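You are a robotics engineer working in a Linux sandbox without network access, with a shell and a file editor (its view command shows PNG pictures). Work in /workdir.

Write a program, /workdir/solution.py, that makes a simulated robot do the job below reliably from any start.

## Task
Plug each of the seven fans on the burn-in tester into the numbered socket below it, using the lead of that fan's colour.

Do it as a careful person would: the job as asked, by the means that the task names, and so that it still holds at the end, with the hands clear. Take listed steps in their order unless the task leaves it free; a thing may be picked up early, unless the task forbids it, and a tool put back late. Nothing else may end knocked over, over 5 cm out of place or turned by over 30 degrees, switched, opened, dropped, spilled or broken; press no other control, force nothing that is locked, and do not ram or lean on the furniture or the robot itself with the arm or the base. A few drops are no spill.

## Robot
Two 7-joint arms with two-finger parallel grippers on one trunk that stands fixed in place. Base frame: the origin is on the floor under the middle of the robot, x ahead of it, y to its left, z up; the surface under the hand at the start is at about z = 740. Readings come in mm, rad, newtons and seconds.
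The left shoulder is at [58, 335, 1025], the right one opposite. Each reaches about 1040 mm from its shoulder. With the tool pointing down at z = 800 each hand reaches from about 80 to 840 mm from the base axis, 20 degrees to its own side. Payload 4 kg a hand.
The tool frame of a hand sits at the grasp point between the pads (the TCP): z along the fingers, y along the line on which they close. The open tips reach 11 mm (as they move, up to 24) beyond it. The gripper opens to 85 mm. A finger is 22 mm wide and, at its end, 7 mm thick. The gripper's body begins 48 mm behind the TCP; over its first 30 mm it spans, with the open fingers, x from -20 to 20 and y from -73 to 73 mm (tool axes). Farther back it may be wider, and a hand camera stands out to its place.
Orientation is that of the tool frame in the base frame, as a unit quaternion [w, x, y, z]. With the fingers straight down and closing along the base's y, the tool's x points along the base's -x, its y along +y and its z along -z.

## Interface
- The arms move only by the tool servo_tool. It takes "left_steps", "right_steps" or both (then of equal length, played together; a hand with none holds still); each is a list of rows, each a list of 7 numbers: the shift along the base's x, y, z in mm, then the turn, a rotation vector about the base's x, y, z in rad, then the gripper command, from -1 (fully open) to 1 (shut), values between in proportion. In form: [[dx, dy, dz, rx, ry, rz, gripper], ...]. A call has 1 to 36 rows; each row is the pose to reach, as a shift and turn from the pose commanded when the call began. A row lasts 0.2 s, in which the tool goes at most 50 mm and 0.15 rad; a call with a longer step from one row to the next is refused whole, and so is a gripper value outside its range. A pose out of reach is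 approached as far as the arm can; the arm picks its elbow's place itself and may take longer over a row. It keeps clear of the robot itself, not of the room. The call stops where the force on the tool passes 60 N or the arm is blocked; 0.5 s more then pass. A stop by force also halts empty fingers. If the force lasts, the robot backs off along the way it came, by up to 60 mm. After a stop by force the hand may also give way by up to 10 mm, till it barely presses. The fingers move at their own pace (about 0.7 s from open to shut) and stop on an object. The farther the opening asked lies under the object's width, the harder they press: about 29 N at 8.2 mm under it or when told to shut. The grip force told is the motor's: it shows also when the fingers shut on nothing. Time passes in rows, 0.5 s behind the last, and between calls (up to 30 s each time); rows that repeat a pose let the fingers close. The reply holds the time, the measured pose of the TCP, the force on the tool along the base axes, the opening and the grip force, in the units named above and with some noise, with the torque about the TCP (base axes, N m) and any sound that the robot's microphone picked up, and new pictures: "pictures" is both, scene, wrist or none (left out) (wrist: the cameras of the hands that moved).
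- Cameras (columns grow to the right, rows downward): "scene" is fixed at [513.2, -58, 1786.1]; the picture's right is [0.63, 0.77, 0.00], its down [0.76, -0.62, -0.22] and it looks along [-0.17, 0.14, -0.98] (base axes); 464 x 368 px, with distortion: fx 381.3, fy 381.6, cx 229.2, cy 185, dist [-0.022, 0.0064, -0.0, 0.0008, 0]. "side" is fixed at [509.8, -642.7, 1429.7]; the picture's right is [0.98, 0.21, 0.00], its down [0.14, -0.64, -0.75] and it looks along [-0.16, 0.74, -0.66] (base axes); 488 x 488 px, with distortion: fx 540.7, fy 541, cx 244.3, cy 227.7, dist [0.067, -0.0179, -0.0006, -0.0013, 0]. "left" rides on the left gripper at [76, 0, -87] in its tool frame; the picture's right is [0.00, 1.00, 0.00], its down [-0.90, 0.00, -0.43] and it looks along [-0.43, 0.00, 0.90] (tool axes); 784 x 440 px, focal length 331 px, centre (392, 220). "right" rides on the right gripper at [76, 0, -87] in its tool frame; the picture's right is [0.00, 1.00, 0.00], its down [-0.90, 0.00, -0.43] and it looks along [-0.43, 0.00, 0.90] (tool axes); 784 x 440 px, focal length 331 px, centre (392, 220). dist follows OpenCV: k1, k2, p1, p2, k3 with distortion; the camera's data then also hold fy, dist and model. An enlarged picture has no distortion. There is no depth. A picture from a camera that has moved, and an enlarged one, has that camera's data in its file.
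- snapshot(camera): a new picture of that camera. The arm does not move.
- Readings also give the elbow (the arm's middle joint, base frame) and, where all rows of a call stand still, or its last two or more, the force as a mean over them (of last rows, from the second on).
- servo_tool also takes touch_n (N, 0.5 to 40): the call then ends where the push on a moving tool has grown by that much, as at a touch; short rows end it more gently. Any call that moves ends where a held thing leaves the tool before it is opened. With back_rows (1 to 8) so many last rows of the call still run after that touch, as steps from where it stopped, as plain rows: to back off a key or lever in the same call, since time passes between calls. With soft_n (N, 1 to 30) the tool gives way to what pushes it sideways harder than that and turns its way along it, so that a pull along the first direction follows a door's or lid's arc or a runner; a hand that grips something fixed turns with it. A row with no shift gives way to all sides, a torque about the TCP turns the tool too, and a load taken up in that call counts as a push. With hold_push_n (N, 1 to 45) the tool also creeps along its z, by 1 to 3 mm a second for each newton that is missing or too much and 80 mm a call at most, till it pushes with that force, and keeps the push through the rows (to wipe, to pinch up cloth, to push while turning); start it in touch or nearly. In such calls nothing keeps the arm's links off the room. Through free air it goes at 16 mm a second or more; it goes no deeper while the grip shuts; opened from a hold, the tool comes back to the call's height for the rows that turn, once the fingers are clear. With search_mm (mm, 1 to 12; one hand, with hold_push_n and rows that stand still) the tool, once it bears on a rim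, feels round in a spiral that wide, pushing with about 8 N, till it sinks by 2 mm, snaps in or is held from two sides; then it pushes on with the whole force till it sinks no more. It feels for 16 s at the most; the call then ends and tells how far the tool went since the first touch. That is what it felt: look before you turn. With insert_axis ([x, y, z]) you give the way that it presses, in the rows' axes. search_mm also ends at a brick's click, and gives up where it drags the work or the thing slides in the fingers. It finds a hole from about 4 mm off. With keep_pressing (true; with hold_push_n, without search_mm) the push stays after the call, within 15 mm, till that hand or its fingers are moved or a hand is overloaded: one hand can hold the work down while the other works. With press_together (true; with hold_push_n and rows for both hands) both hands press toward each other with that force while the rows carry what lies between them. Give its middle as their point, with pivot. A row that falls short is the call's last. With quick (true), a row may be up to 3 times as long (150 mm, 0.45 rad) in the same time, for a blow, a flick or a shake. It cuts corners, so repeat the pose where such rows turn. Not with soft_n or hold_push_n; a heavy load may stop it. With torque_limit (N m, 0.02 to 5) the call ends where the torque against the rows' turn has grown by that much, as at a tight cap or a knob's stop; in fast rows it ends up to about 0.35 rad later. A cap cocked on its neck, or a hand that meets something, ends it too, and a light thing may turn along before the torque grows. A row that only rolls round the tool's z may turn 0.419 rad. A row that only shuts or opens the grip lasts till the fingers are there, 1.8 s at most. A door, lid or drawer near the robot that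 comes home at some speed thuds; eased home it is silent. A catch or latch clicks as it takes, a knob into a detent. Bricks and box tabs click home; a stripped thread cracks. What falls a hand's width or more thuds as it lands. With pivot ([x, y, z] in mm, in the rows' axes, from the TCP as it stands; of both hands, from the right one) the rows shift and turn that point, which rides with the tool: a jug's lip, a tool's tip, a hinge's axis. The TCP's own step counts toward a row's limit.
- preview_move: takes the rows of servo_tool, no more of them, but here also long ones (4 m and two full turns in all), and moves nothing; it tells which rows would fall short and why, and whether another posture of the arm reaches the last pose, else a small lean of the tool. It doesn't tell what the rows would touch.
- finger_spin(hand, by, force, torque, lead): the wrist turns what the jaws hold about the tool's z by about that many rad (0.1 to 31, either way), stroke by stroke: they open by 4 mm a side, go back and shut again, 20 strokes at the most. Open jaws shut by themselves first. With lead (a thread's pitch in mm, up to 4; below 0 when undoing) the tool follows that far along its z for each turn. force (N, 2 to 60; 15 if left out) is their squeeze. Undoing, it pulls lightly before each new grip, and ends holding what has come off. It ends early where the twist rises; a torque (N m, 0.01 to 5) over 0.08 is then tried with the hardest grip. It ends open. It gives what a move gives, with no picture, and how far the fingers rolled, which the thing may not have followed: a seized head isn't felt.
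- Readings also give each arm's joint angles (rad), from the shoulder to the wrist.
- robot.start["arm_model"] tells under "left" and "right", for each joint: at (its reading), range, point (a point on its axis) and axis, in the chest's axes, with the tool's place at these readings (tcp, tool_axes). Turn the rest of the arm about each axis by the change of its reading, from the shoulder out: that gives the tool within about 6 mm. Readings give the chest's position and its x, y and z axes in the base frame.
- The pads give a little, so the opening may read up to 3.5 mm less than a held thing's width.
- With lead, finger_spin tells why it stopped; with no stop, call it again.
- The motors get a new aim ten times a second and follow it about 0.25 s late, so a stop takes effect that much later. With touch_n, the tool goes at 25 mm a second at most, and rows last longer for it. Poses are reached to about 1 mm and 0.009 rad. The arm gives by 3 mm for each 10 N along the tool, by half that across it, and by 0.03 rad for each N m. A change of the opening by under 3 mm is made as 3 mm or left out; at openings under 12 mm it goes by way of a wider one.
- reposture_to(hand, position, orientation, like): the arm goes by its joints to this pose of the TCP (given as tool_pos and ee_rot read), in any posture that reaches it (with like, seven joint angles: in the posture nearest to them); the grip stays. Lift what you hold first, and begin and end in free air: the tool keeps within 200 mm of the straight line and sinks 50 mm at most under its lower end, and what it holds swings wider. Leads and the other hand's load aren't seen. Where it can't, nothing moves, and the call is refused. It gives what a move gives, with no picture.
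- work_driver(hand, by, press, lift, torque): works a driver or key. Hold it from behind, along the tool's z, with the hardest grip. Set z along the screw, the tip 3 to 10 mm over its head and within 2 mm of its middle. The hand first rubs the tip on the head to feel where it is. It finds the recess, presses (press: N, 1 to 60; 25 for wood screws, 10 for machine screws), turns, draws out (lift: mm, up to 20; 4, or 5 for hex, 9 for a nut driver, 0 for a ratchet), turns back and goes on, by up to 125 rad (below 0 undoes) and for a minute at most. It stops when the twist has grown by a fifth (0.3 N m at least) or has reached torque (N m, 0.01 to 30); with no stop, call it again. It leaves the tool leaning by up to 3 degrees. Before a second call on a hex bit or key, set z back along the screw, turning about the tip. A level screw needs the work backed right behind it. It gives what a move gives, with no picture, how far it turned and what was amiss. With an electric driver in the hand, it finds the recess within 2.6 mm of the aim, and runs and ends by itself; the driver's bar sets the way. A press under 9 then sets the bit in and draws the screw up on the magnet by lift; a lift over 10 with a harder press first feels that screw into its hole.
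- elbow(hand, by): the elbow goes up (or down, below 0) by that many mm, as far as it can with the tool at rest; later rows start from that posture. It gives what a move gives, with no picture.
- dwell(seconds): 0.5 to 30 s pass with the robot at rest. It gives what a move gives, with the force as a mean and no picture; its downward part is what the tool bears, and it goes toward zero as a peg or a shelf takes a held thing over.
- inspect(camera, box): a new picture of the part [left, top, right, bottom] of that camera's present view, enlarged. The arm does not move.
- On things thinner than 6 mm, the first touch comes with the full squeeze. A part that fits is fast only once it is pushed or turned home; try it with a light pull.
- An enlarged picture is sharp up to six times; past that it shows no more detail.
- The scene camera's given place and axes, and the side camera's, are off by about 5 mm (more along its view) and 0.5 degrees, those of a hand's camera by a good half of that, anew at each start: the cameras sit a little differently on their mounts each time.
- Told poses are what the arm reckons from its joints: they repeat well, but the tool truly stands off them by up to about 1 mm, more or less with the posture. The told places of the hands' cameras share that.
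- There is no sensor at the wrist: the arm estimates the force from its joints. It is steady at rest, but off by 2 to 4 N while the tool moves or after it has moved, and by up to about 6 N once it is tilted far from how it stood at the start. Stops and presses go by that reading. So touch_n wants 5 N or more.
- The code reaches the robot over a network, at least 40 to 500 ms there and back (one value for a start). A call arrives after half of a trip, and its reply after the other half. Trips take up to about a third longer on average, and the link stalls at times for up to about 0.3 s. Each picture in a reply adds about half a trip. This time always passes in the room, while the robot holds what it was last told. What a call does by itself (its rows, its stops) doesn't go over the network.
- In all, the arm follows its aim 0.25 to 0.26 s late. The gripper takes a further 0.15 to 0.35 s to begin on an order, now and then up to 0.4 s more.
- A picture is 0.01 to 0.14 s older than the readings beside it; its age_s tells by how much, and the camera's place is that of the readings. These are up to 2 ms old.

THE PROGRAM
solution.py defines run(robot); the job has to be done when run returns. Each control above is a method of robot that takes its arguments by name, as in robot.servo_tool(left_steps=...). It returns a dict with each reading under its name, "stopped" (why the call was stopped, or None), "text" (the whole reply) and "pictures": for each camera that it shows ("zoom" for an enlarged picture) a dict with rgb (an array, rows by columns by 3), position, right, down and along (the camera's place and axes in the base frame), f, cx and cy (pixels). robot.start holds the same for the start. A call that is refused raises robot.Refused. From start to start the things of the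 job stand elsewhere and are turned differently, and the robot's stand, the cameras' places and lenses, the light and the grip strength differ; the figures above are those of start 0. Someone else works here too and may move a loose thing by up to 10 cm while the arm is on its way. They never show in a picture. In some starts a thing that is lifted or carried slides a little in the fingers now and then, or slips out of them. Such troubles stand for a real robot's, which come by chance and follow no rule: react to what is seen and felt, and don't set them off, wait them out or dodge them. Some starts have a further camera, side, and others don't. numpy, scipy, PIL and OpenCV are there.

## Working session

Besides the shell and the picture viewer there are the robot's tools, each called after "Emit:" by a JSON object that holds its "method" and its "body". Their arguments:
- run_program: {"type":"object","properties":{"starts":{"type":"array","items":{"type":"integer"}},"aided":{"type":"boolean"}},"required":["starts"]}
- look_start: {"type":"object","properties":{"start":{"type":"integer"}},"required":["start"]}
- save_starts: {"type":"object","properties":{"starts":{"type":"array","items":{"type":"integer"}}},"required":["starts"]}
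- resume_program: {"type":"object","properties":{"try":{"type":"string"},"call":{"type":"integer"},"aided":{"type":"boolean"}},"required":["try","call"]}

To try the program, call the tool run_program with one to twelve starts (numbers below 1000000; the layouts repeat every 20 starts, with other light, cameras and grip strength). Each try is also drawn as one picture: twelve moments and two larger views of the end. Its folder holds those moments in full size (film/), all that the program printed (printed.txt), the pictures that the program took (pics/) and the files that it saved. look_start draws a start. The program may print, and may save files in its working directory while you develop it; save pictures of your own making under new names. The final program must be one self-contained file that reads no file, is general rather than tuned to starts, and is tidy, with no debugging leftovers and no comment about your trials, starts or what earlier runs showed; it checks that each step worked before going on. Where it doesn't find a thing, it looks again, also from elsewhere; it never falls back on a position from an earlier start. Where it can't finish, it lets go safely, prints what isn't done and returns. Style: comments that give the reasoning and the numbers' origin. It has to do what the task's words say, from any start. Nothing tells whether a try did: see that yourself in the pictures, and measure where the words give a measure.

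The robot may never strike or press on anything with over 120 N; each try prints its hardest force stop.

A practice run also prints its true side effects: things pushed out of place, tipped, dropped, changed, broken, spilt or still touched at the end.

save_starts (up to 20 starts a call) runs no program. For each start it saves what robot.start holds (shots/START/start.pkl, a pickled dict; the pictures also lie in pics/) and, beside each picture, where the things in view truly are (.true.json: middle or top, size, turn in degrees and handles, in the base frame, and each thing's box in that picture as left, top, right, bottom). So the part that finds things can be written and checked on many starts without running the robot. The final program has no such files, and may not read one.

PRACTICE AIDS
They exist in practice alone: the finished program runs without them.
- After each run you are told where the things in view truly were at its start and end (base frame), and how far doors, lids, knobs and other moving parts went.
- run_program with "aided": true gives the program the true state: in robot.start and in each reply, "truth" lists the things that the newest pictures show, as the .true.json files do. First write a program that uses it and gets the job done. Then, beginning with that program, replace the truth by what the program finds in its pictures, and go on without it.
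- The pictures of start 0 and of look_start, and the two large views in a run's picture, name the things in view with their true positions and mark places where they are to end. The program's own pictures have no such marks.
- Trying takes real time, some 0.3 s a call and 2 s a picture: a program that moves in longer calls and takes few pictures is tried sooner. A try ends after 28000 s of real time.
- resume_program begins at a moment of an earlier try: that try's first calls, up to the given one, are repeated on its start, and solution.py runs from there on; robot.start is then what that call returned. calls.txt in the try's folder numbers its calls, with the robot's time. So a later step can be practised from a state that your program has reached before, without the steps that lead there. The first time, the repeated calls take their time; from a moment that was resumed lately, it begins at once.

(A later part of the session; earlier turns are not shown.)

```bash
cd /workdir && cat src/a_head.py src/b_view.py src/c_plug.py
```

```text
"""Plug the seven fans of the burn-in tester into their sockets.

Only the hand cameras are used. All places are in the tester's frame, in mm:
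the origin lies on the table under socket 4, x runs into the panel, y to the
left and z up.
"""
from contextlib import contextmanager
from dataclasses import dataclass
from itertools import islice, product

import cv2
import numpy as np
from scipy.ndimage import gaussian_filter1d
from scipy.optimize import linear_sum_assignment
from scipy.sparse import coo_array
from scipy.sparse.csgraph import dijkstra
from scipy.spatial import KDTree
from scipy.spatial.transform import Rotation

# The tester, as triangulated from enlarged hand-camera pictures.
SOCKETS = np.array([[0.0, 240.0 - 80.0 * i, 30.0] for i in range(7)])
PORTS = SOCKETS + [49.6, -40.0, 52.0]   # each fan's port, above its socket
PANEL_TOP = 51.3                        # height of the panel's upper edge
PANEL_LENGTH, PANEL_MIDDLE = 600.0, -20.0
TABLE_Z = 740.0                         # base frame, from the robot's data sheet

# Hues of the leads and their fans in degrees; white has none.
HUES = {"pink": 346, "orange": 21, "yellow": 45, "green": 145,
        "blue": 214, "purple": 266, "white": None}

# The gripper, from its data sheet.
FULL_OPENING = 85.0
FINGER_WIDTH, FINGER_THICKNESS = 22.0, 7.5
TOOL_DOWN = np.diag([-1.0, 1.0, -1.0])  # fingers down, closing along y
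FINGER_REACH = 24.0                     # tips beyond the TCP when nearly shut

# The hand cameras in the tool frame, from their data sheet.
CAMERA_PLACE = np.array([76.0, 0.0, -87.0])
CAMERA_AXES = np.array([[0, 1, 0], [-0.90, 0, -0.43], [-0.43, 0, 0.90]])
CAMERA_FOCAL, CAMERA_CENTRE = 331.0, np.array([392, 220])


class Trouble(Exception):
    """A step did not work; the text says how that showed."""


def turn(yaw=0.0, pitch=0.0, roll=0.0):
    """Rotation matrix; a positive pitch lifts the x axis."""
    return Rotation.from_euler("ZYX", [yaw, -pitch, roll]).as_matrix()


def angles(rotation):
    """Yaw, pitch and roll of a rotation matrix, as `turn` takes them."""
    return Rotation.from_matrix(rotation).as_euler("ZYX") * [1, -1, 1]


def ramp(value, low, high):
    return np.clip((value - low) / (high - low), 0.0, 1.0)


def peak_offset(before, at, after):
    """Where a parabola through three evenly spaced values has its top."""
    return 0.5 * (before - after) / np.minimum(before - 2 * at + after, -1e-9)


def robust_solve(misses, x, prior, spread, rounds):
    """Gauss-Newton from x on misses given in standard deviations; outliers lose
    weight. The result is also held to `prior`, within about `spread`."""
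    for _ in range(rounds):
        r = misses(x)
        jacobian = np.array([(misses(x + 1e-5 * e) - r) / 1e-5 for e in np.eye(len(x))])
        weighted = jacobian / (1 + (r / 2) ** 2)
        x = x - np.linalg.solve(weighted @ jacobian.T + np.diag(spread ** -2.0),
                                weighted @ r + (x - prior) / spread ** 2)
    return x


# ---------------------------------------------------------------- pictures

class View:
    """A hand-camera picture, placed in the frame given by `origin` and `axes`.

    `mount` corrects the camera's told pose: a shift and a turn in its own axes.
    """

    def __init__(self, picture, mount, origin, axes):
        self.picture = picture #D
        self.rgb = picture["rgb"]
        self.focal = picture["f"]
        self.centre = np.array([picture["cx"], picture["cy"]]) - 0.5  # to pixel indices
        told = np.array([picture["right"], picture["down"], picture["along"]])
        self.place = (picture["position"] + mount[:3] @ told - origin) @ axes
        self.axes = Rotation.from_rotvec(mount[3:]).as_matrix() @ told @ axes
        self.strengths = {}

    def pixels(self, points):
        seen = (np.asarray(points, float) - self.place) @ self.axes.T
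        return self.centre + self.focal * seen[..., :2] / np.maximum(seen[..., 2:], 1e-3)

    def on_plane(self, pixels, axis, value):
        """The points seen at these pixels whose coordinate `axis` is `value`."""
        flat = (np.asarray(pixels, float) - self.centre) / self.focal
        rays = flat @ self.axes[:2] + self.axes[2]
        return self.place + rays * ((value - self.place[axis]) / rays[..., axis:axis + 1])

    def scale(self, point):
        """Pixels per mm at a point."""
        return self.focal / max((np.asarray(point) - self.place) @ self.axes[2], 1.0)

    def shows(self, point, margin):
        u, v = self.pixels(point)
        rows, columns = self.rgb.shape[:2]
        return margin < u < columns - margin and margin < v < rows - margin

    def sample(self, image, points):
        return read_pixels(image, self.pixels(points))

    def strength(self, colour):
        """How strongly each pixel shows a lead's colour, in grey levels.

        It is linear in the pixel's values, so a blurred edge stays in its place.
        """
        if colour not in self.strengths:
            rgb = cv2.GaussianBlur(self.rgb.astype(np.float32), (0, 0), 0.6)
            level = 2 * rgb.min(2) - rgb.max(2) if HUES[colour] is None else chroma(rgb, HUES[colour])[0]
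            self.strengths[colour] = level.astype(np.float32)
        return self.strengths[colour]

    def masks(self):
        """Per colour, 0 to 1: whether a pixel shows that lead rather than the green table."""
        hue, saturation, value = cv2.split(cv2.cvtColor(self.rgb.astype(np.float32), cv2.COLOR_RGB2HSV))
        table = (abs(hue - 155) < 40) & (saturation > 0.12) & (value > 35)
        table[:8, :8] = True    # never empty
        brightness = np.percentile(value[table], 60)
        # The weakest lead has as much chroma as the table has brightness, white is twice
        # as bright and green three times as green; the steps lie about half way.
        steps = {"white": 1.3 * brightness,
                 "green": max(1.9 * np.percentile(self.strength("green")[table], 60), 0.35 * brightness)}
        strongest = np.max([self.strength(colour) for colour in HUES if HUES[colour]], axis=0)
        masks = {}
        for colour in HUES:
            strength = self.strength(colour)
            mask = ramp(strength / steps.get(colour, 0.55 * brightness), 0.75, 1.25)
            masks[colour] = (mask * (strength >= strongest)).astype(np.float32)
        return masks


def read_pixels(image, pixels):
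    pixels = pixels.astype(np.float32)
    return cv2.remap(image, pixels[..., 0], pixels[..., 1], cv2.INTER_LINEAR)


def chroma(rgb, hue):
    """The parts of a colour's chroma along a hue and across it."""
    a = rgb[..., 0] - (rgb[..., 1] + rgb[..., 2]) / 2
    b = (rgb[..., 1] - rgb[..., 2]) * 0.866
    cos, sin = np.cos(np.radians(hue)), np.sin(np.radians(hue))
    return a * cos + b * sin, b * cos - a * sin


def grid(xs, ys, zs):
    """Points of a plane along the axes: two ranges and one number."""
    return np.stack(np.meshgrid(xs, ys, zs, indexing="ij"), -1).squeeze()


# -------------------------------------------------------------- the tester

def find_panel_edge(views):
    """Place and yaw of the long edge between the dark panel and the light top.

    The views are in the base frame. Returns None unless most of the edge shows.
    """
    images = []
    for view in views:
        light = np.log(cv2.GaussianBlur(view.rgb.min(2).astype(np.float32), (0, 0), 1) + 15)
        valid = np.ones_like(light)
        valid[268:] = 0     # the open fingers begin at this row
        images.append(np.dstack([light * valid, valid]))
    plane = grid(np.arange(-250, 300, 2.0), np.arange(-600, 700, 2.0), 0.0)
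    best_score, best = 0.25, None    # an edge seen whole scores up to 0.6
    for yaw in np.radians(np.arange(-15, 15.1, 0.5)):
        points = plane @ turn(yaw).T + [550, 0, TABLE_Z + PANEL_TOP]
        total = sum(view.sample(image, points) for view, image in zip(views, images))
        seen = total[..., 1] > 0.99
        light = total[..., 0] / np.maximum(total[..., 1], 1e-3)
        rise = np.where(seen[8:] & seen[:-8], np.clip(light[8:] - light[:-8], 0, 1) - 0.4, 0)
        score = cv2.blur(rise, (int(PANEL_LENGTH / 2), 7), borderType=cv2.BORDER_CONSTANT)
        i, j = np.unravel_index(score.argmax(), score.shape)
        if score[i, j] > best_score:
            origin = points[i + 4, j] - turn(yaw) @ [0, PANEL_MIDDLE, PANEL_TOP]
            best_score, best = score[i, j], (origin, yaw)
    return best


def match_hole(view, hole, reach_y, reach_z):
    """Where an empty socket or port really shows, as a pixel, or None.

    The upright face round the expected place is resampled and compared with a
    drawing: a white frame and a bright rim round a socket, a dark slot for a port.
    """
    if not view.shows(hole, 12):
        return None
    step = 0.25
    is_socket = hole[2] < PANEL_TOP
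    half_y, half_z = (18.0, 14.5) if is_socket else (8.0, 6.0)

    def face(y, z):
        return grid(0.0, np.arange(-y, y + step / 2, step), np.arange(-z, z + step / 2, step))

    def box(width, height):
        inside = ramp([width / 2, height / 2] - abs(face(half_y, half_z)[..., 1:]), -step / 2, step / 2)
        return inside.prod(-1)

    if is_socket:
        drawing = box(31, 26) - box(28.6, 24) + box(14.6, 6.8) - 1.3 * box(13.4, 5.6)
    else:
        drawing = -box(9.5, 3.7)
    per_mm = np.linalg.norm(view.pixels(hole + np.eye(3)[1:]) - view.pixels(hole), axis=1)
    blur = 0.7 / per_mm / step      # the camera blurs by about 0.7 px
    drawing = cv2.GaussianBlur(drawing.astype(np.float32), (0, 0), sigmaX=blur[1], sigmaY=blur[0])
    seen = view.sample(view.rgb.astype(np.float32).mean(2), hole + face(half_y + reach_y, half_z + reach_z))
    fit = cv2.matchTemplate(seen, drawing, cv2.TM_CCOEFF_NORMED)
    i, j = np.unravel_index(fit.argmax(), fit.shape)
    inner = 0 < i < fit.shape[0] - 1 and 0 < j < fit.shape[1] - 1
    if not inner or fit[i, j] < (0.7 if is_socket else 0.82):
        return None
    shift = [0, (i + peak_offset(*fit[i - 1:i + 2, j])) * step - reach_y,
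             (j + peak_offset(*fit[i, j - 1:j + 2])) * step - reach_z]
    return view.pixels(hole + shift)


def adjust_camera(pictures, origin, yaw):
    """Fit the camera's mount and the tester's pose to the holes in several pictures.

    Returns the mount, the origin, the yaw and how many holes fit within a pixel.
    """
    holes = np.vstack([SOCKETS, PORTS])
    start = np.r_[np.zeros(6), origin, yaw]
    # Mount: a good half of 5 mm and 0.5 degrees (data sheet). Tester: the rough find.
    spread = np.r_[3, 3, 3, 0.006, 0.006, 0.006, 10, 20, 10, 0.03]

    def views(x):
        return [View(picture, x[:6], x[6:9], turn(x[9])) for picture in pictures]

    def misses(x):
        return np.concatenate([(view.pixels(holes[list(found)]) - np.reshape(list(found.values()), (-1, 2)))
                               for view, found in zip(views(x), sightings)])

    x = start
    for reach_y, reach_z, noise in ((25, 14, 2.0), (6, 6, 0.5), (3, 3, 0.3)):
        sightings = [{n: pixel for n, hole in enumerate(holes)
                      if (pixel := match_hole(view, hole, reach_y, reach_z)) is not None}
                     for view in views(x)]
        x = robust_solve(lambda x: misses(x).ravel() / noise, x, start, spread, 8)
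    return x[:6], x[6:9], x[9], int((np.linalg.norm(misses(x), axis=1) < 1).sum())


def fan_colours(views):
    """The colour name of each fan, read beside its port; every name is used once."""
    cost = np.zeros((7, 7))
    for i, port in enumerate(PORTS):
        # The empty port shows, so nothing hides that end face.
        clear = [view for view in views if match_hole(view, port, 3, 3) is not None]
        if not clear:
            raise Trouble(f"fan {i + 1} was not seen")
        patch = port + grid(0.0, [-9.0, -7.0, 7.0, 9.0], [-3.0, 0.0, 3.0, 6.0])
        rgb = np.median([view.sample(view.rgb, patch) for view in clear], axis=(0, 1, 2))
        for j, hue in enumerate(HUES.values()):
            along, across = chroma(rgb / rgb.max(), hue or 0)
            wanted = 0.0 if hue is None else 0.4    # the fans are pastel
            cost[i, j] = (along - wanted) ** 2 + across ** 2
    return [list(HUES)[j] for j in linear_sum_assignment(cost)[1]]


# --------------------------------------------------------------- the plugs

def ring(x, width, height, radius):
    """Corner points of a rounded rectangle across a plug's axis."""
    arc = np.linspace(0, np.pi / 2, 4)
    corner = np.c_[width / 2 - radius + radius * np.cos(arc), height / 2 - radius + radius * np.sin(arc)]
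    points = np.vstack([corner * sign for sign in ([1, 1], [1, -1], [-1, 1], [-1, -1])])
    return np.c_[np.full(len(points), x), points]


CORD, SLEEVE = 3.6, 5.6     # thickness of the cord, and of the sleeve between it and a plug's body


class Kind:
    """A plug's shape, measured in enlarged pictures. Its frame sits in the middle
    of the coloured body, with x toward the metal tip."""

    def __init__(self, name, length, width, height, tip, holes):
        self.name, self.length, self.width, self.height = name, length, width, height
        self.tip, self.holes = tip, holes
        front = self.front = length / 2
        self.body = np.vstack([ring(front, width - 1, height - 1, 2.3), ring(front - 0.5, width, height, 2.8),
                               ring(2 - front, width, height, 2.8), ring(-front, width - 4, height - 2.4, 2.2)])
        self.sleeve = np.vstack([ring(-front, SLEEVE, SLEEVE, 2.8), ring(-front - 8, 4.6, 4.6, 2.3)])
        self.cord = np.vstack([ring(-front - 8, CORD, CORD, 1.8), ring(-front - 16, CORD, CORD, 1.8)])
        self.metal = np.vstack([ring(front, width - 4.5, height / 2, 1), ring(front + tip, width - 4.5, height / 2, 1)])


WIDE = Kind("wide", 24.0, 17.0, 9.2, 8.5, SOCKETS)
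SMALL = Kind("small", 22.0, 12.5, 8.3, 6.5, PORTS)


@dataclass
class Plug:
    colour: str
    kind: Kind
    pose: np.ndarray        # x, y, z, yaw, pitch, roll
    quality: float = 0.0    # the share of its outline that the pictures confirmed

    @property
    def rotation(self):
        return turn(*self.pose[3:])

    def points(self, own):
        """Points given in the plug's own frame."""
        return np.asarray(own, float) @ self.rotation.T + self.pose[:3]


def outline(view, plug):
    """Points round a plug's outline in its own frame, with the picture's outward normals."""
    parts = []
    for corners, count in ((plug.kind.body, 72), (plug.kind.sleeve, 20)):
        pixels = view.pixels(plug.points(corners))
        order = cv2.convexHull(pixels.astype(np.float32), returnPoints=False)[:, 0]
        order = np.r_[order, order[0]]
        sides = np.diff(pixels[order], axis=0)
        lengths = np.linalg.norm(sides, axis=1)
        ends = np.cumsum(lengths)
        along = (np.arange(count) + 0.5) * ends[-1] / count
        side = np.searchsorted(ends, along)
        share = (1 - (ends[side] - along) / lengths[side])[:, None]
        points = corners[order[side]] * (1 - share) + corners[order[side + 1]] * share
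        normals = sides[side][:, ::-1] * [1, -1] / lengths[side, None]
        parts.append((points, normals, pixels[order].astype(np.float32)))
    kept = []
    for (points, normals, _), (_, _, other) in (parts, parts[::-1]):
        # No edge shows where body, sleeve and cord run into each other.
        margin = 0.7 * view.scale(plug.pose[:3])
        free = np.array([cv2.pointPolygonTest(other, tuple(p), True) < -margin
                         for p in view.pixels(plug.points(points))])
        free &= points[:, 0] > -plug.kind.front - 7.9
        kept.append((points[free], normals[free]))
    return [np.vstack(part) for part in zip(*kept)]


def find_edges(view, plug, reach, held):
    """Look along each outline normal, `reach` mm either way, for the colour's end.

    Returns the outline points, their normals, the edges' pixels, and which were found.
    """
    points, normals = outline(view, plug)
    inset = plug.kind.width / 2 - abs(points[:, 1])
    # No true edge shows where the pads mirror a plug's colour, or where a white one meets its glinting tip.
    hidden = held & (inset < 0.8) | (plug.colour == "white") & (inset > 2) & (points[:, 0] > 0)
    points, normals = points[~hidden], normals[~hidden]
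    pixels = view.pixels(plug.points(points))
    strength = view.strength(plug.colour)
    half = max(reach * view.scale(plug.pose[:3]), 1.5)
    steps = np.arange(-np.ceil(half) - 2.5, np.ceil(half) + 2.6, 0.5)
    profile = read_pixels(strength, pixels[:, None] + steps[:, None] * normals[:, None])
    fall = profile[:, :-4] - profile[:, 4:]     # over two pixels
    offsets = steps[2:-2]
    best = 3 + (fall * np.exp(-0.5 * (offsets / half) ** 2))[:, 3:-3].argmax(1)
    rows = np.arange(len(best))
    top = grid(np.linspace(-8, 8, 5), np.linspace(-3, 3, 3), plug.kind.height / 2)
    level = np.median(view.sample(strength, plug.points(top)))
    found = (fall[rows, best] > max(0.1 * level, 6)) & (profile[rows, best + 7] < 0.7 * profile[rows, best - 3])
    fine = np.clip(peak_offset(fall[rows, best - 1], fall[rows, best], fall[rows, best + 1]), -1, 1)
    return points, normals, pixels + (offsets[best] + 0.5 * fine)[:, None] * normals, found


def fit_plug(views, guess, spread, held=False):
    """Refine a plug's pose on its outline in the views; `spread` says how far
    each number of the guess may be off."""
    plug = Plug(guess.colour, guess.kind, guess.pose)

    def misses(pose):
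        moved = Plug(plug.colour, plug.kind, pose)
        return [((view.pixels(moved.points(points)) - pixels) * normals).sum(1)[found] / view.scale(pose[:3])
                for view, (points, normals, pixels, found) in zip(views, edges)]

    for reach in (3.0, 1.5, 0.8):
        edges = [find_edges(view, plug, reach, held) for view in views]
        # Neighbouring edge points err alike, about 16 of them; so the guess counts 16 times.
        plug.pose = robust_solve(lambda pose: np.concatenate(misses(pose)) / (0.15 * reach),
                                 plug.pose, guess.pose, np.array(spread) / 4, 4)
    plug.quality = min((abs(miss) < max(0.5, 0.8 / view.scale(plug.pose[:3]))).sum() / max(len(edge[0]), 1)
                       for view, miss, edge in zip(views, misses(plug.pose), edges))
    return plug


def raised(view, plug, height):
    """The plug at another height, where this view shows it in the same place."""
    place = view.on_plane(view.pixels(plug.pose[:3]), 2, height)
    return Plug(plug.colour, plug.kind, np.r_[place, plug.pose[3:]])


LYING = [10, 10, 0.4, 0.6, 0.04, 0.04]      # how far a guessed pose on the table may be off,
PROPPED = [10, 10, 5, 0.6, 0.04, 0.04]      # one on top of a seated plug,
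IN_HOLE = [3, 1, 0.3, 0.02, 0.02, 0.02]     # and one in a socket or port
GOOD = 0.55                                 # outline share from which a plug counts as seen
SURE = 0.85                                 # and from which no other pose need be tried


def paint(view, plug, parts, corner, shape):
    """A plug's parts as this view shows them on a 1 mm map of the plane z = 4."""
    image = np.zeros(shape, np.uint8)
    for part in parts:
        flat = view.on_plane(view.pixels(plug.points(part)), 2, 4.0)[:, 1::-1] - corner[::-1]
        cv2.fillConvexPoly(image, cv2.convexHull(np.round(flat * 8).astype(np.int32)), 1, shift=3)
    return image


class Map:
    """The table below the camera as one view shows it, a pixel to the mm."""

    def __init__(self, view, seated):
        self.view, self.seated = view, seated
        self.corner = np.round(view.place[:2] - [110, 165])
        self.points = grid(self.corner[0] + np.arange(290), self.corner[1] + np.arange(330), 4.0)
        before_panel = self.points[..., 0] < -1
        self.masks = {colour: view.sample(mask, self.points) * before_panel for colour, mask in view.masks().items()}
        self.anything = np.max(list(self.masks.values()), axis=0)
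        for plug in seated:
            self.masks[plug.colour][self.silhouette(plug, 2)] = 0

    def covers(self, plug):
        """Whether a plug lies in the part that shows well: under 30 degrees from plumb."""
        return abs(plug.pose[1] - self.view.place[1]) < 135 and all(
            self.view.shows(end, 14) for end in plug.points([[-22, 0, 0], [14, 0, 0]]))

    def silhouette(self, plug, margin):
        kind = plug.kind
        image = paint(self.view, plug, (kind.metal, kind.body, kind.sleeve, kind.cord),
                      self.corner, self.anything.shape)
        return cv2.dilate(image, np.ones((2 * margin + 1,) * 2, np.uint8)) > 0

    def cord(self, first, last):
        """Points along the cord between a lead's plugs: the cheapest way across the map. Its own
        colour costs least, bare table most; it may be hidden by other leads or out of view."""
        unseen = 1 - self.view.sample(np.ones(self.view.rgb.shape[:2], np.float32), self.points)
        own = cv2.blur(self.masks[first.colour], (3, 3))
        cost = np.select([own > 0.05, unseen > 0.5, cv2.blur(self.anything, (3, 3)) > 0.05],
                         [2 - own, 3, 15], 100)[::2, ::2]
        node = np.arange(cost.size).reshape(cost.shape)
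        steps = ((node[1:], node[:-1], 1), (node[:, 1:], node[:, :-1], 1),
                 (node[1:, 1:], node[:-1, :-1], 1.4), (node[1:, :-1], node[:-1, 1:], 1.4))
        a, b, length = np.hstack([[a.ravel(), b.ravel(), np.full(a.size, length)] for a, b, length in steps])
        a, b = a.astype(np.int32), b.astype(np.int32)
        graph = coo_array((length * (cost.flat[a] + cost.flat[b]), (a, b)), shape=(cost.size,) * 2)
        points = self.points[::2, ::2].reshape(-1, 3)
        start, goal = (np.linalg.norm(self.view.pixels(points) - self.view.pixels(plug.points(plug.kind.cord).mean(0)),
                                      axis=1).argmin() for plug in (first, last))
        before = dijkstra(graph, directed=False, indices=start, return_predecessors=True)[1]
        way = [goal]
        while way[-1] != start:
            way.append(before[way[-1]])
        return points[way[3:-3]] * [1, 1, 0.6]     # the first 6 mm go between the fingers anyway

    def underpasses(self, first, last, colour):
        """The points of a lead's cord at which the lead of this colour lies across its whole width."""
        way = gaussian_filter1d(np.repeat(self.cord(first, last), 4, axis=0), 8, axis=0, mode="nearest")
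        across = np.cross(np.gradient(way, axis=0), [0, 0, 1])
        across /= np.linalg.norm(across, axis=1, keepdims=True) + 1e-9
        cuts = way[:, None] + np.arange(-5, 6)[:, None] * across[:, None]
        own, other = (self.read(self.masks[name], cuts).sum(1) for name in (first.colour, colour))
        return way[(own < CORD / 3) & (other > CORD / 2)]

    def evidence(self, colour):
        """0 to 1: where a lead may be. Another may lie across it, so that counts neither for nor against."""
        return np.maximum(self.masks[colour], 0.5 * self.anything).astype(np.float32)

    def plugs(self, colour, kinds):
        """The plugs of a colour that lie on the table, by kind."""
        # A plug fills a 10 mm square; a cord, 3.6 mm thick, fills less than half of it.
        thick = cv2.GaussianBlur(cv2.blur(self.masks[colour], (10, 10)), (0, 0), 2)
        evidence = np.pad(self.evidence(colour), 45)
        fits = []
        for _ in range(4):
            i, j = np.unravel_index(thick.argmax(), thick.shape)
            if thick[i, j] < 0.55:
                break
            cv2.circle(thick, (int(j), int(i)), 13, 0, -1)
            for kind in kinds:
                guesses = self.guess_poses(colour, kind, evidence[i:i + 91, j:j + 91], self.points[i, j])
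                fits += map(self.fit, guesses)
        found = {}
        for plug in sorted(fits, key=lambda plug: -plug.quality - 0.3 * self.has_cord(plug)):
            apart = all(np.linalg.norm(plug.pose[:2] - other.pose[:2]) > 11 for other in found.values())
            if apart and plug.quality > GOOD and self.has_cord(plug) > 0.3:
                found.setdefault(plug.kind, plug)
        return {kind: plug for kind, plug in found.items() if self.covers(plug)}

    def fit(self, guess):
        """Refine a guess. A dropped plug may rest on a seated one, where it looks larger."""
        flat = fit_plug([self.view], guess, LYING)
        if flat.quality > SURE or not self.seated:
            return flat
        propped = fit_plug([self.view], raised(self.view, guess, SOCKETS[0, 2]), PROPPED)
        return propped if propped.quality > max(SURE, flat.quality + 0.1) else flat

    def has_cord(self, plug):
        """0 to 1: whether a cord runs on from the sleeve. It tells the plug's ends apart."""
        behind = plug.points(grid(-plug.kind.front - np.array([11, 14, 17]), np.arange(-3, 4), 0.0))
        return self.read(self.evidence(plug.colour), behind).max(1).mean()

    def read(self, image, points):
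        """A map's values where the view shows these points."""
        flat = self.view.on_plane(self.view.pixels(points), 2, 4.0)
        return read_pixels(image, flat[..., 1::-1] - self.corner[::-1])

    def guess_poses(self, colour, kind, window, middle):
        """The pose whose silhouette best covers a 91 mm window's colour, and
        the best one that points the other way."""
        scored = []
        for yaw in np.radians(np.arange(-180, 180, 15)):
            plug = Plug(colour, kind, np.array([middle[0], middle[1], kind.height / 2, yaw, 0, 0]))
            inside, tip = (paint(self.view, plug, parts, middle[:2] - 36, (73, 73))
                           for parts in ((kind.body, kind.sleeve, kind.cord), (kind.metal,)))
            # The metal tip may glint as white as a white plug, so it counts for nothing either.
            around = (cv2.dilate(inside, np.ones((7, 7), np.uint8)) - inside) * (1 - tip)
            kernel = inside / max(inside.sum(), 1) - around / max(around.sum(), 1)
            score = cv2.matchTemplate(window, kernel.astype(np.float32), cv2.TM_CCORR)
            plug.pose[:2] += np.array(np.unravel_index(score.argmax(), score.shape)) - 9
            scored.append((score.max(), plug))
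        ranked = [plug for score, plug in sorted(scored, key=lambda pair: -pair[0]) if score > 0.45]
        return ranked[:1] + [plug for plug in ranked if np.cos(plug.pose[3] - ranked[0].pose[3]) < 0][:1]
```

```bash
cd /workdir && cat src/d_arm.py src/e_room.py
```

```text
# ---------------------------------------------------------------- the arms

class Arm:
    """One arm and its camera. Poses are in the tester's frame as this arm sees it
    (the base frame until the tester is found). The hand's axes are those of the
    tester when the fingers point down and close along y."""

    def __init__(self, robot, side):
        self.robot, self.side = robot, side
        self.sign = 1 if side == "left" else -1
        self.reply = robot.start
        self.origin, self.axes = np.zeros(3), np.eye(3)
        self.mount = np.zeros(6)
        self.gap = FULL_OPENING     # the opening last asked for
        self.load = None            # the held plug, with its place and rotation in the hand

    def reading(self, name):
        return np.array(self.reply[f"{self.side}_{name}"])

    @property
    def place(self):
        return (self.reading("tool_pos") - self.origin) @ self.axes

    @property
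    def rotation(self):
        w, x, y, z = self.reading("ee_rot")
        return self.axes.T @ Rotation.from_quat([x, y, z, w]).as_matrix() @ TOOL_DOWN

    @property
    def force(self):
        return self.reading("force") @ self.axes

    def play(self, shifts, turns, pictures="none", **options):
        """One call of servo_tool; returns whether it ran to its end."""
        grip = 1 - 2 * self.gap / FULL_OPENING
        rows = [[*map(float, self.axes @ shift), *map(float, self.axes @ spin), float(grip)]
                for shift, spin in zip(shifts, turns)]
        try:
            self.reply = self.robot.servo_tool(**{f"{self.side}_steps": rows}, pictures=pictures, **options)
        except self.robot.Refused as refusal:
            raise Trouble(f"a move was refused ({refusal})") from refusal
        watch(self) #D
        return not self.reply["stopped"]

    def shift(self, by, spin=np.zeros(3), step=40.0, rest=0, **options):
        """Go straight on from the commanded pose, then stand for `rest` rows."""
        count = int(max(np.linalg.norm(by) / step, np.linalg.norm(spin) / 0.12)) + 1
        shares = np.r_[np.arange(1, count + 1) / count, np.ones(rest)]
        return self.play(np.outer(shares, by), np.outer(shares, spin), **options)

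    def move(self, place, rotation=None, **options):
        """Go straight to a pose; returns whether nothing stopped the hand."""
        spin = np.zeros(3) if rotation is None else Rotation.from_matrix(rotation @ self.rotation.T).as_rotvec()
        return self.shift(place - self.place, spin, **options)

    def reach(self, place, rotation=None, **options):
        """Go straight to a pose that has to be free."""
        if not self.move(place, rotation, **options) or np.linalg.norm(self.place - place) > 6:
            raise Trouble(f"the {self.side} hand did not get to {np.round(place)}")

    def travel(self, place, rotation, height, **options):
        """Go to a pose by way of a level path at `height` or above."""
        if self.place[2] < height - 5:
            self.reach([*self.place[:2], height])
        if place[2] < height - 5:
            self.reach([*place[:2], height], rotation)
        self.reach(place, rotation, **options)

    def set_gap(self, gap):
        """Open or shut the fingers; returns the opening that they reach."""
        self.gap = gap
        self.shift(np.zeros(3), rest=2)
        return float(self.reading("opening"))

    def unwind(self):
        """Change to the posture with the wrist flipped and the elbow out. It leaves the last
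        joint in the middle of its range; in the usual one the hand cannot turn both ways."""
        for x, y, height in ((480, 330, 310), (480, 230, 330), (450, 430, 310), (500, 280, 360)):
            try:
                self.reply = self.robot.reposture_to(
                    hand=self.side, position=[x, y * self.sign, TABLE_Z + height], orientation=[0, 0, 1, 0],
                    like=[-0.6, 0.5, -1.0, 1.5, -2.6, -1.4, -0.5])
                log('unwound', self.side, x, y, self.reading('joint angles'), self.reply['time']) #D
                return
            except self.robot.Refused:
                continue
        print(f"The {self.side} arm keeps its posture.")

    def take(self, grip, width):
        """Come down gently on a thing of this width and shut the fingers."""
        self.gap = grip.gap
        self.reach(grip.place + [0, 0, 14], grip.rotation, touch_n=8)
        if not self.move(grip.place, grip.rotation, touch_n=7, step=3):
            log('touched', self.place - grip.place, self.force) #D
            # From on top of a cord the pads still reach a plug.
            if self.place[2] > grip.place[2] + CORD:
                raise Trouble("the fingers met something on their way down")
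        opening = self.set_gap(0)
        log('shut', opening, self.place - grip.place, self.force) #D
        if abs(opening - width) > 1.5:
            raise Trouble(f"the fingers shut to {opening:.1f} mm")

    def hold(self, plug):
        """Note where the held plug is now."""
        self.load = plug, (plug.pose[:3] - self.place) @ self.rotation, self.rotation.T @ plug.rotation

    @property
    def held(self):
        """The held plug, if it has not slid in the fingers."""
        plug, offset, rotation = self.load
        pose = np.r_[self.place + self.rotation @ offset, angles(self.rotation @ rotation)]
        return Plug(plug.colour, plug.kind, pose)

    def holds(self):
        return self.load is not None and self.reading("opening") > 2

    def carry(self, pose):
        """Take the held plug straight to a pose, feeling for anything that holds it back."""
        _, offset, rotation = self.load
        hand = turn(*pose[3:]) @ rotation.T
        free = self.move(pose[:3] - hand @ offset, hand, touch_n=10)
        if not self.holds():
            raise Trouble("it slipped out of the fingers")
        if not free or np.linalg.norm(self.held.pose[:3] - pose[:3]) > 6:
            raise Trouble("something held it back")

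    def release(self):
        """Open the fingers by 4.5 mm a side, little enough to spare the neighbours."""
        self.load = None
        self.set_gap(max(float(self.reading("opening")) + 9, 14))

    def view(self, picture=None):
        """The last reply's picture, or the one given, as a View."""
        return View(picture or self.reply["pictures"][self.side], self.mount, self.origin, self.axes)

    def close_up(self, point, width, height):
        """An enlarged picture of `width` by `height` px round a point."""
        camera = self.place + self.rotation @ TOOL_DOWN @ CAMERA_PLACE
        x, y, z = CAMERA_AXES @ TOOL_DOWN @ self.rotation.T @ (point - camera)
        half = np.array([width, height]) // 2
        middle = np.clip(CAMERA_CENTRE + CAMERA_FOCAL * np.array([x, y]) / z, half, 2 * CAMERA_CENTRE - half)
        box = [int(edge) for edge in (*(middle - half), *(middle + half))]
        return self.view(self.robot.inspect(camera=self.side, box=box)["pictures"]["zoom"])


# ---------------------------------------------------- room for the fingers

CLEAR = 150.0       # TCP height at which the fingers pass over the fans (97 high) and the cords
LOW = 125.0         # the same for a hand that is level and nearly shut
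ROOMY = 1.5         # least room asked round the fingers; poses are reached to about 1 mm
CRAMPED = -2.0      # with less, the rounded plugs no longer yield and the fingers land on them
MAX_YAW = 1.4       # turned farther, the hand's camera would swing over the fans
TOW_LIFT = np.array([0, 0, 12.0])   # takes the fingertips over loose plugs

PANEL = grid(0.0, np.arange(-1, 1, 0.005) * PANEL_LENGTH / 2 + PANEL_MIDDLE,
             np.linspace(10, PANEL_TOP, 5)).reshape(-1, 3)


@dataclass
class Grip:
    number: int
    place: np.ndarray
    rotation: np.ndarray
    gap: float      # the opening on the way down
    firm: bool      # whether the plug can be pushed home with it

    def room(self, points):
        """The least distance from points to the fingers and the space between them.

        The fingers' outline is measured in pictures. It widens upward, so a grip
        that has room also has it on the way down.
        """
        x, y, z = ((points - self.place) @ self.rotation).T
        height = z + FINGER_REACH
        half_x = np.interp(height, [22, 37, 45], [FINGER_WIDTH / 2, 14, 20])
        half_y = self.gap / 2 + np.interp(height, [22, 37, 51], [FINGER_THICKNESS, 14, 32])
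        return np.max([abs(x) - half_x, abs(y) - half_y, -height], axis=0).min(initial=99)


def grips(plug):
    """Ways to take a plug by its sides, the best first."""
    kind = plug.kind
    backward = np.cos(plug.pose[3]) < 0
    # A seated plug is flush with the face round its hole, so the fingers stay 3 mm behind its front.
    least = FINGER_WIDTH / 2 + 3 - kind.front
    ways = [(back, play, 0.0) for back in (least, least + 3, least + 6) for play in (9, 5)]
    # The fingers square a plug that lies askew between them.
    ways += [(back, 11, skew) for back in (least, least + 5) for skew in (-0.25, 0.25)]
    # By its rear end a plug can at least be moved.
    ways += [(back, 5, 0.0) for back in (kind.front, kind.front + 5)]
    for number, (back, play, skew) in enumerate(ways):
        roll = -plug.pose[5] if backward else plug.pose[5]
        rotation = turn(plug.pose[3] + skew + np.pi * backward, 0.0, roll)
        middle = plug.points([-back, 0, 0])
        # The lower tip ends 1.5 mm over the table; a raised plug is taken at its own height.
        height = max(1.5 + abs(rotation[2, 1]) * ((kind.width + play) / 2 + FINGER_THICKNESS), middle[2] - 5)
        place = middle + rotation[:, 2] * (FINGER_REACH + height - middle[2])
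        yield Grip(number, place, rotation, kind.width + play, firm=back < kind.front and not backward)


def pinches(cord):
    """Ways to take a lead by its cord, up to just past the middle, with the tips all but on the table."""
    for number, (before, middle, after) in enumerate(zip(cord[:len(cord) * 3 // 5:3], cord[4::3], cord[8::3])):
        x, y, _ = after - before
        place = np.r_[middle[:2], FINGER_REACH + 0.5]
        yield Grip(-1 - number, place, turn(np.arctan(np.tan(np.arctan2(y, x)))), CORD + 12, firm=False)


def best_grip(ways, hard, cords, missed=()):
    """The first grip that has room, else the one with most. Hard things count
    first; a grip that has missed comes last among those that they allow."""
    return max(ways, key=lambda grip: (min(grip.room(hard), 0), grip.number not in missed,
                                       min(grip.room(hard), ROOMY), min(grip.room(cords) - CORD / 2, ROOMY)))


def solid(plug):
    """Points along the upper edges of a plug's body, tip and sleeve."""
    kind = plug.kind
    along = np.arange(-kind.front - 8, kind.front + kind.tip, 2.0)
    half = np.where(along < -kind.front, SLEEVE, np.where(along > kind.front, kind.width - 4.5, kind.width)) / 2
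    return plug.points(np.vstack([np.c_[along, half * side, np.minimum(half, kind.height / 2)] for side in (-1, 0, 1)]))


def way_out(plug, pinch, hard):
    """The shortest tow by its cord that takes a plug to where the fingers have room, or None.
    On the way, neither it nor the fingers may close in on anything hard."""
    obstacles, edges = KDTree(hard), solid(plug)

    def clearances(by):
        return np.minimum([obstacles.query(edges + by)[0].min(), pinch.room(hard - by - TOW_LIFT)], [3, 0])

    def room(by):
        return min(max(grip.room(hard - by) for grip in grips(plug)), 5 * ROOMY)

    least = clearances(0) - 0.5
    # A cord only pulls, so the plug goes within 90 degrees of its rear.
    tows = (turn(plug.pose[3] + aside) @ [-length, 0, 0]
            for length in (30, 45, 60) for aside in (0, 0.5, -0.5, 1, -1, 1.5, -1.5))
    free = (by for by in tows if all((clearances(by * share) > least).all() for share in np.linspace(0.1, 1, 10)))
    return max(free, key=room, default=None)


# ---------------------------------------------------------------- the leads

LAG = 42.0          # how far one plug may go ahead before the springy cord splays the other
FRONT = -48.0       # the x at which a plug waits before the panel, with room for the turned hand
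ASIDE = 4.0         # a small plug waits this far left of its port; seating the wide one draws it right
SHIFTS = 8          # a walk from 200 mm back takes five shifts


class End:
    """One end of a lead, and what is known of it."""

    def __init__(self, number, colour, kind):
        self.number, self.colour, self.kind, self.hole = number, colour, kind, kind.holes[number]
        self.home = Plug(colour, kind, np.r_[self.hole - [kind.front, 0, 0], 0, 0, 0])
        self.seated = False
        self.lying = None                       # the loose plug, as last seen
        self.near = np.r_[-70, self.hole[1]]    # where to look for it first
        self.missed = set()                     # numbers of the grips that failed where it lies

    def __str__(self):
        return f"the {self.kind.name} plug of the {self.colour} lead"

    @property
    def plug(self):
        return self.home if self.seated else self.lying

    def way(self, plug):
        """How far a plug before or in this hole still has to go."""
        return self.home.pose[0] - plug.pose[0]

    def laid_at(self, x, y):
        return Plug(self.colour, self.kind, np.array([x, y, self.kind.height / 2, 0, 0, 0]))

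    @property
    def offset(self):
        """The loose plug's x, and how far it lies to the left of its hole."""
        return self.lying.pose[:2] - [0, self.hole[1]]

    @property
    def bulk(self):
        """Points that the fingers have to keep off. A seated plug's cord stands out level
        for some 40 mm; a finger that hooked it would pull the plug out."""
        if self.seated:
            return np.vstack([solid(self.home), self.hole + grid(np.arange(-70, -30, 3), [-3, 3], 0).reshape(-1, 3)])
        return solid(self.lying) if self.lying else np.zeros((0, 3))


class Lead:
    def __init__(self, number, colour):
        self.number, self.colour = number, colour
        self.middle = (SOCKETS[number, 1] + PORTS[number, 1]) / 2    # the y of its lane
        self.wide, self.small = self.ends = End(number, colour, WIDE), End(number, colour, SMALL)
        self.cord = np.zeros((0, 3))    # points of it on the table, as last seen
        self.failures = 0               # since its last step that worked
        self.shifts = 0                 # how often one of its plugs was only laid elsewhere
        self.tows = 0                   # how often it was to be towed out of a tight place
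        self.unlinks = 0                # how often it was to be freed from its left neighbour

    @property
    def loose(self):
        return [end for end in self.ends if not end.seated]

    @property
    def flat(self):
        """Whether both plugs are known to lie on the table."""
        return all(end.lying for end in self.ends)

    def claims(self, point):
        """How deep a point lies in the ground that this lead covers, or will sweep on the way to its lane."""
        corners = [place for end in self.ends for place in (end.lying.pose[:2], [FRONT, end.hole[1]])]
        ground = cv2.convexHull(np.vstack([self.cord[:, :2], *corners]).astype(np.float32))
        return cv2.pointPolygonTest(ground, (float(point[0]), float(point[1])), True)

    def wishes(self):
        """The plugs that should go to their lanes next, each with the x to go to."""
        if not self.flat or self.shifts >= SHIFTS:
            return []
        (wide_x, wide_y), (small_x, small_y) = self.wide.offset, self.small.offset
        small_waits = small_x > FRONT - 12 and abs(small_y - ASIDE) < 8
        wide_lags = wide_x + LAG < FRONT - 10
        # The lanes are 40 mm apart. A plug waits until the other has left its lane, so the cord isn't crossed.
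        wishes = []
        if (abs(wide_y) > 10 or wide_lags) and small_y < 12:
            wishes.append((self.wide, min(small_x + LAG, FRONT)))
        if not small_waits and (wide_y > -10 or small_y >= 12):
            wishes.append((self.small, min(wide_x + LAG, FRONT)))
        return wishes
```

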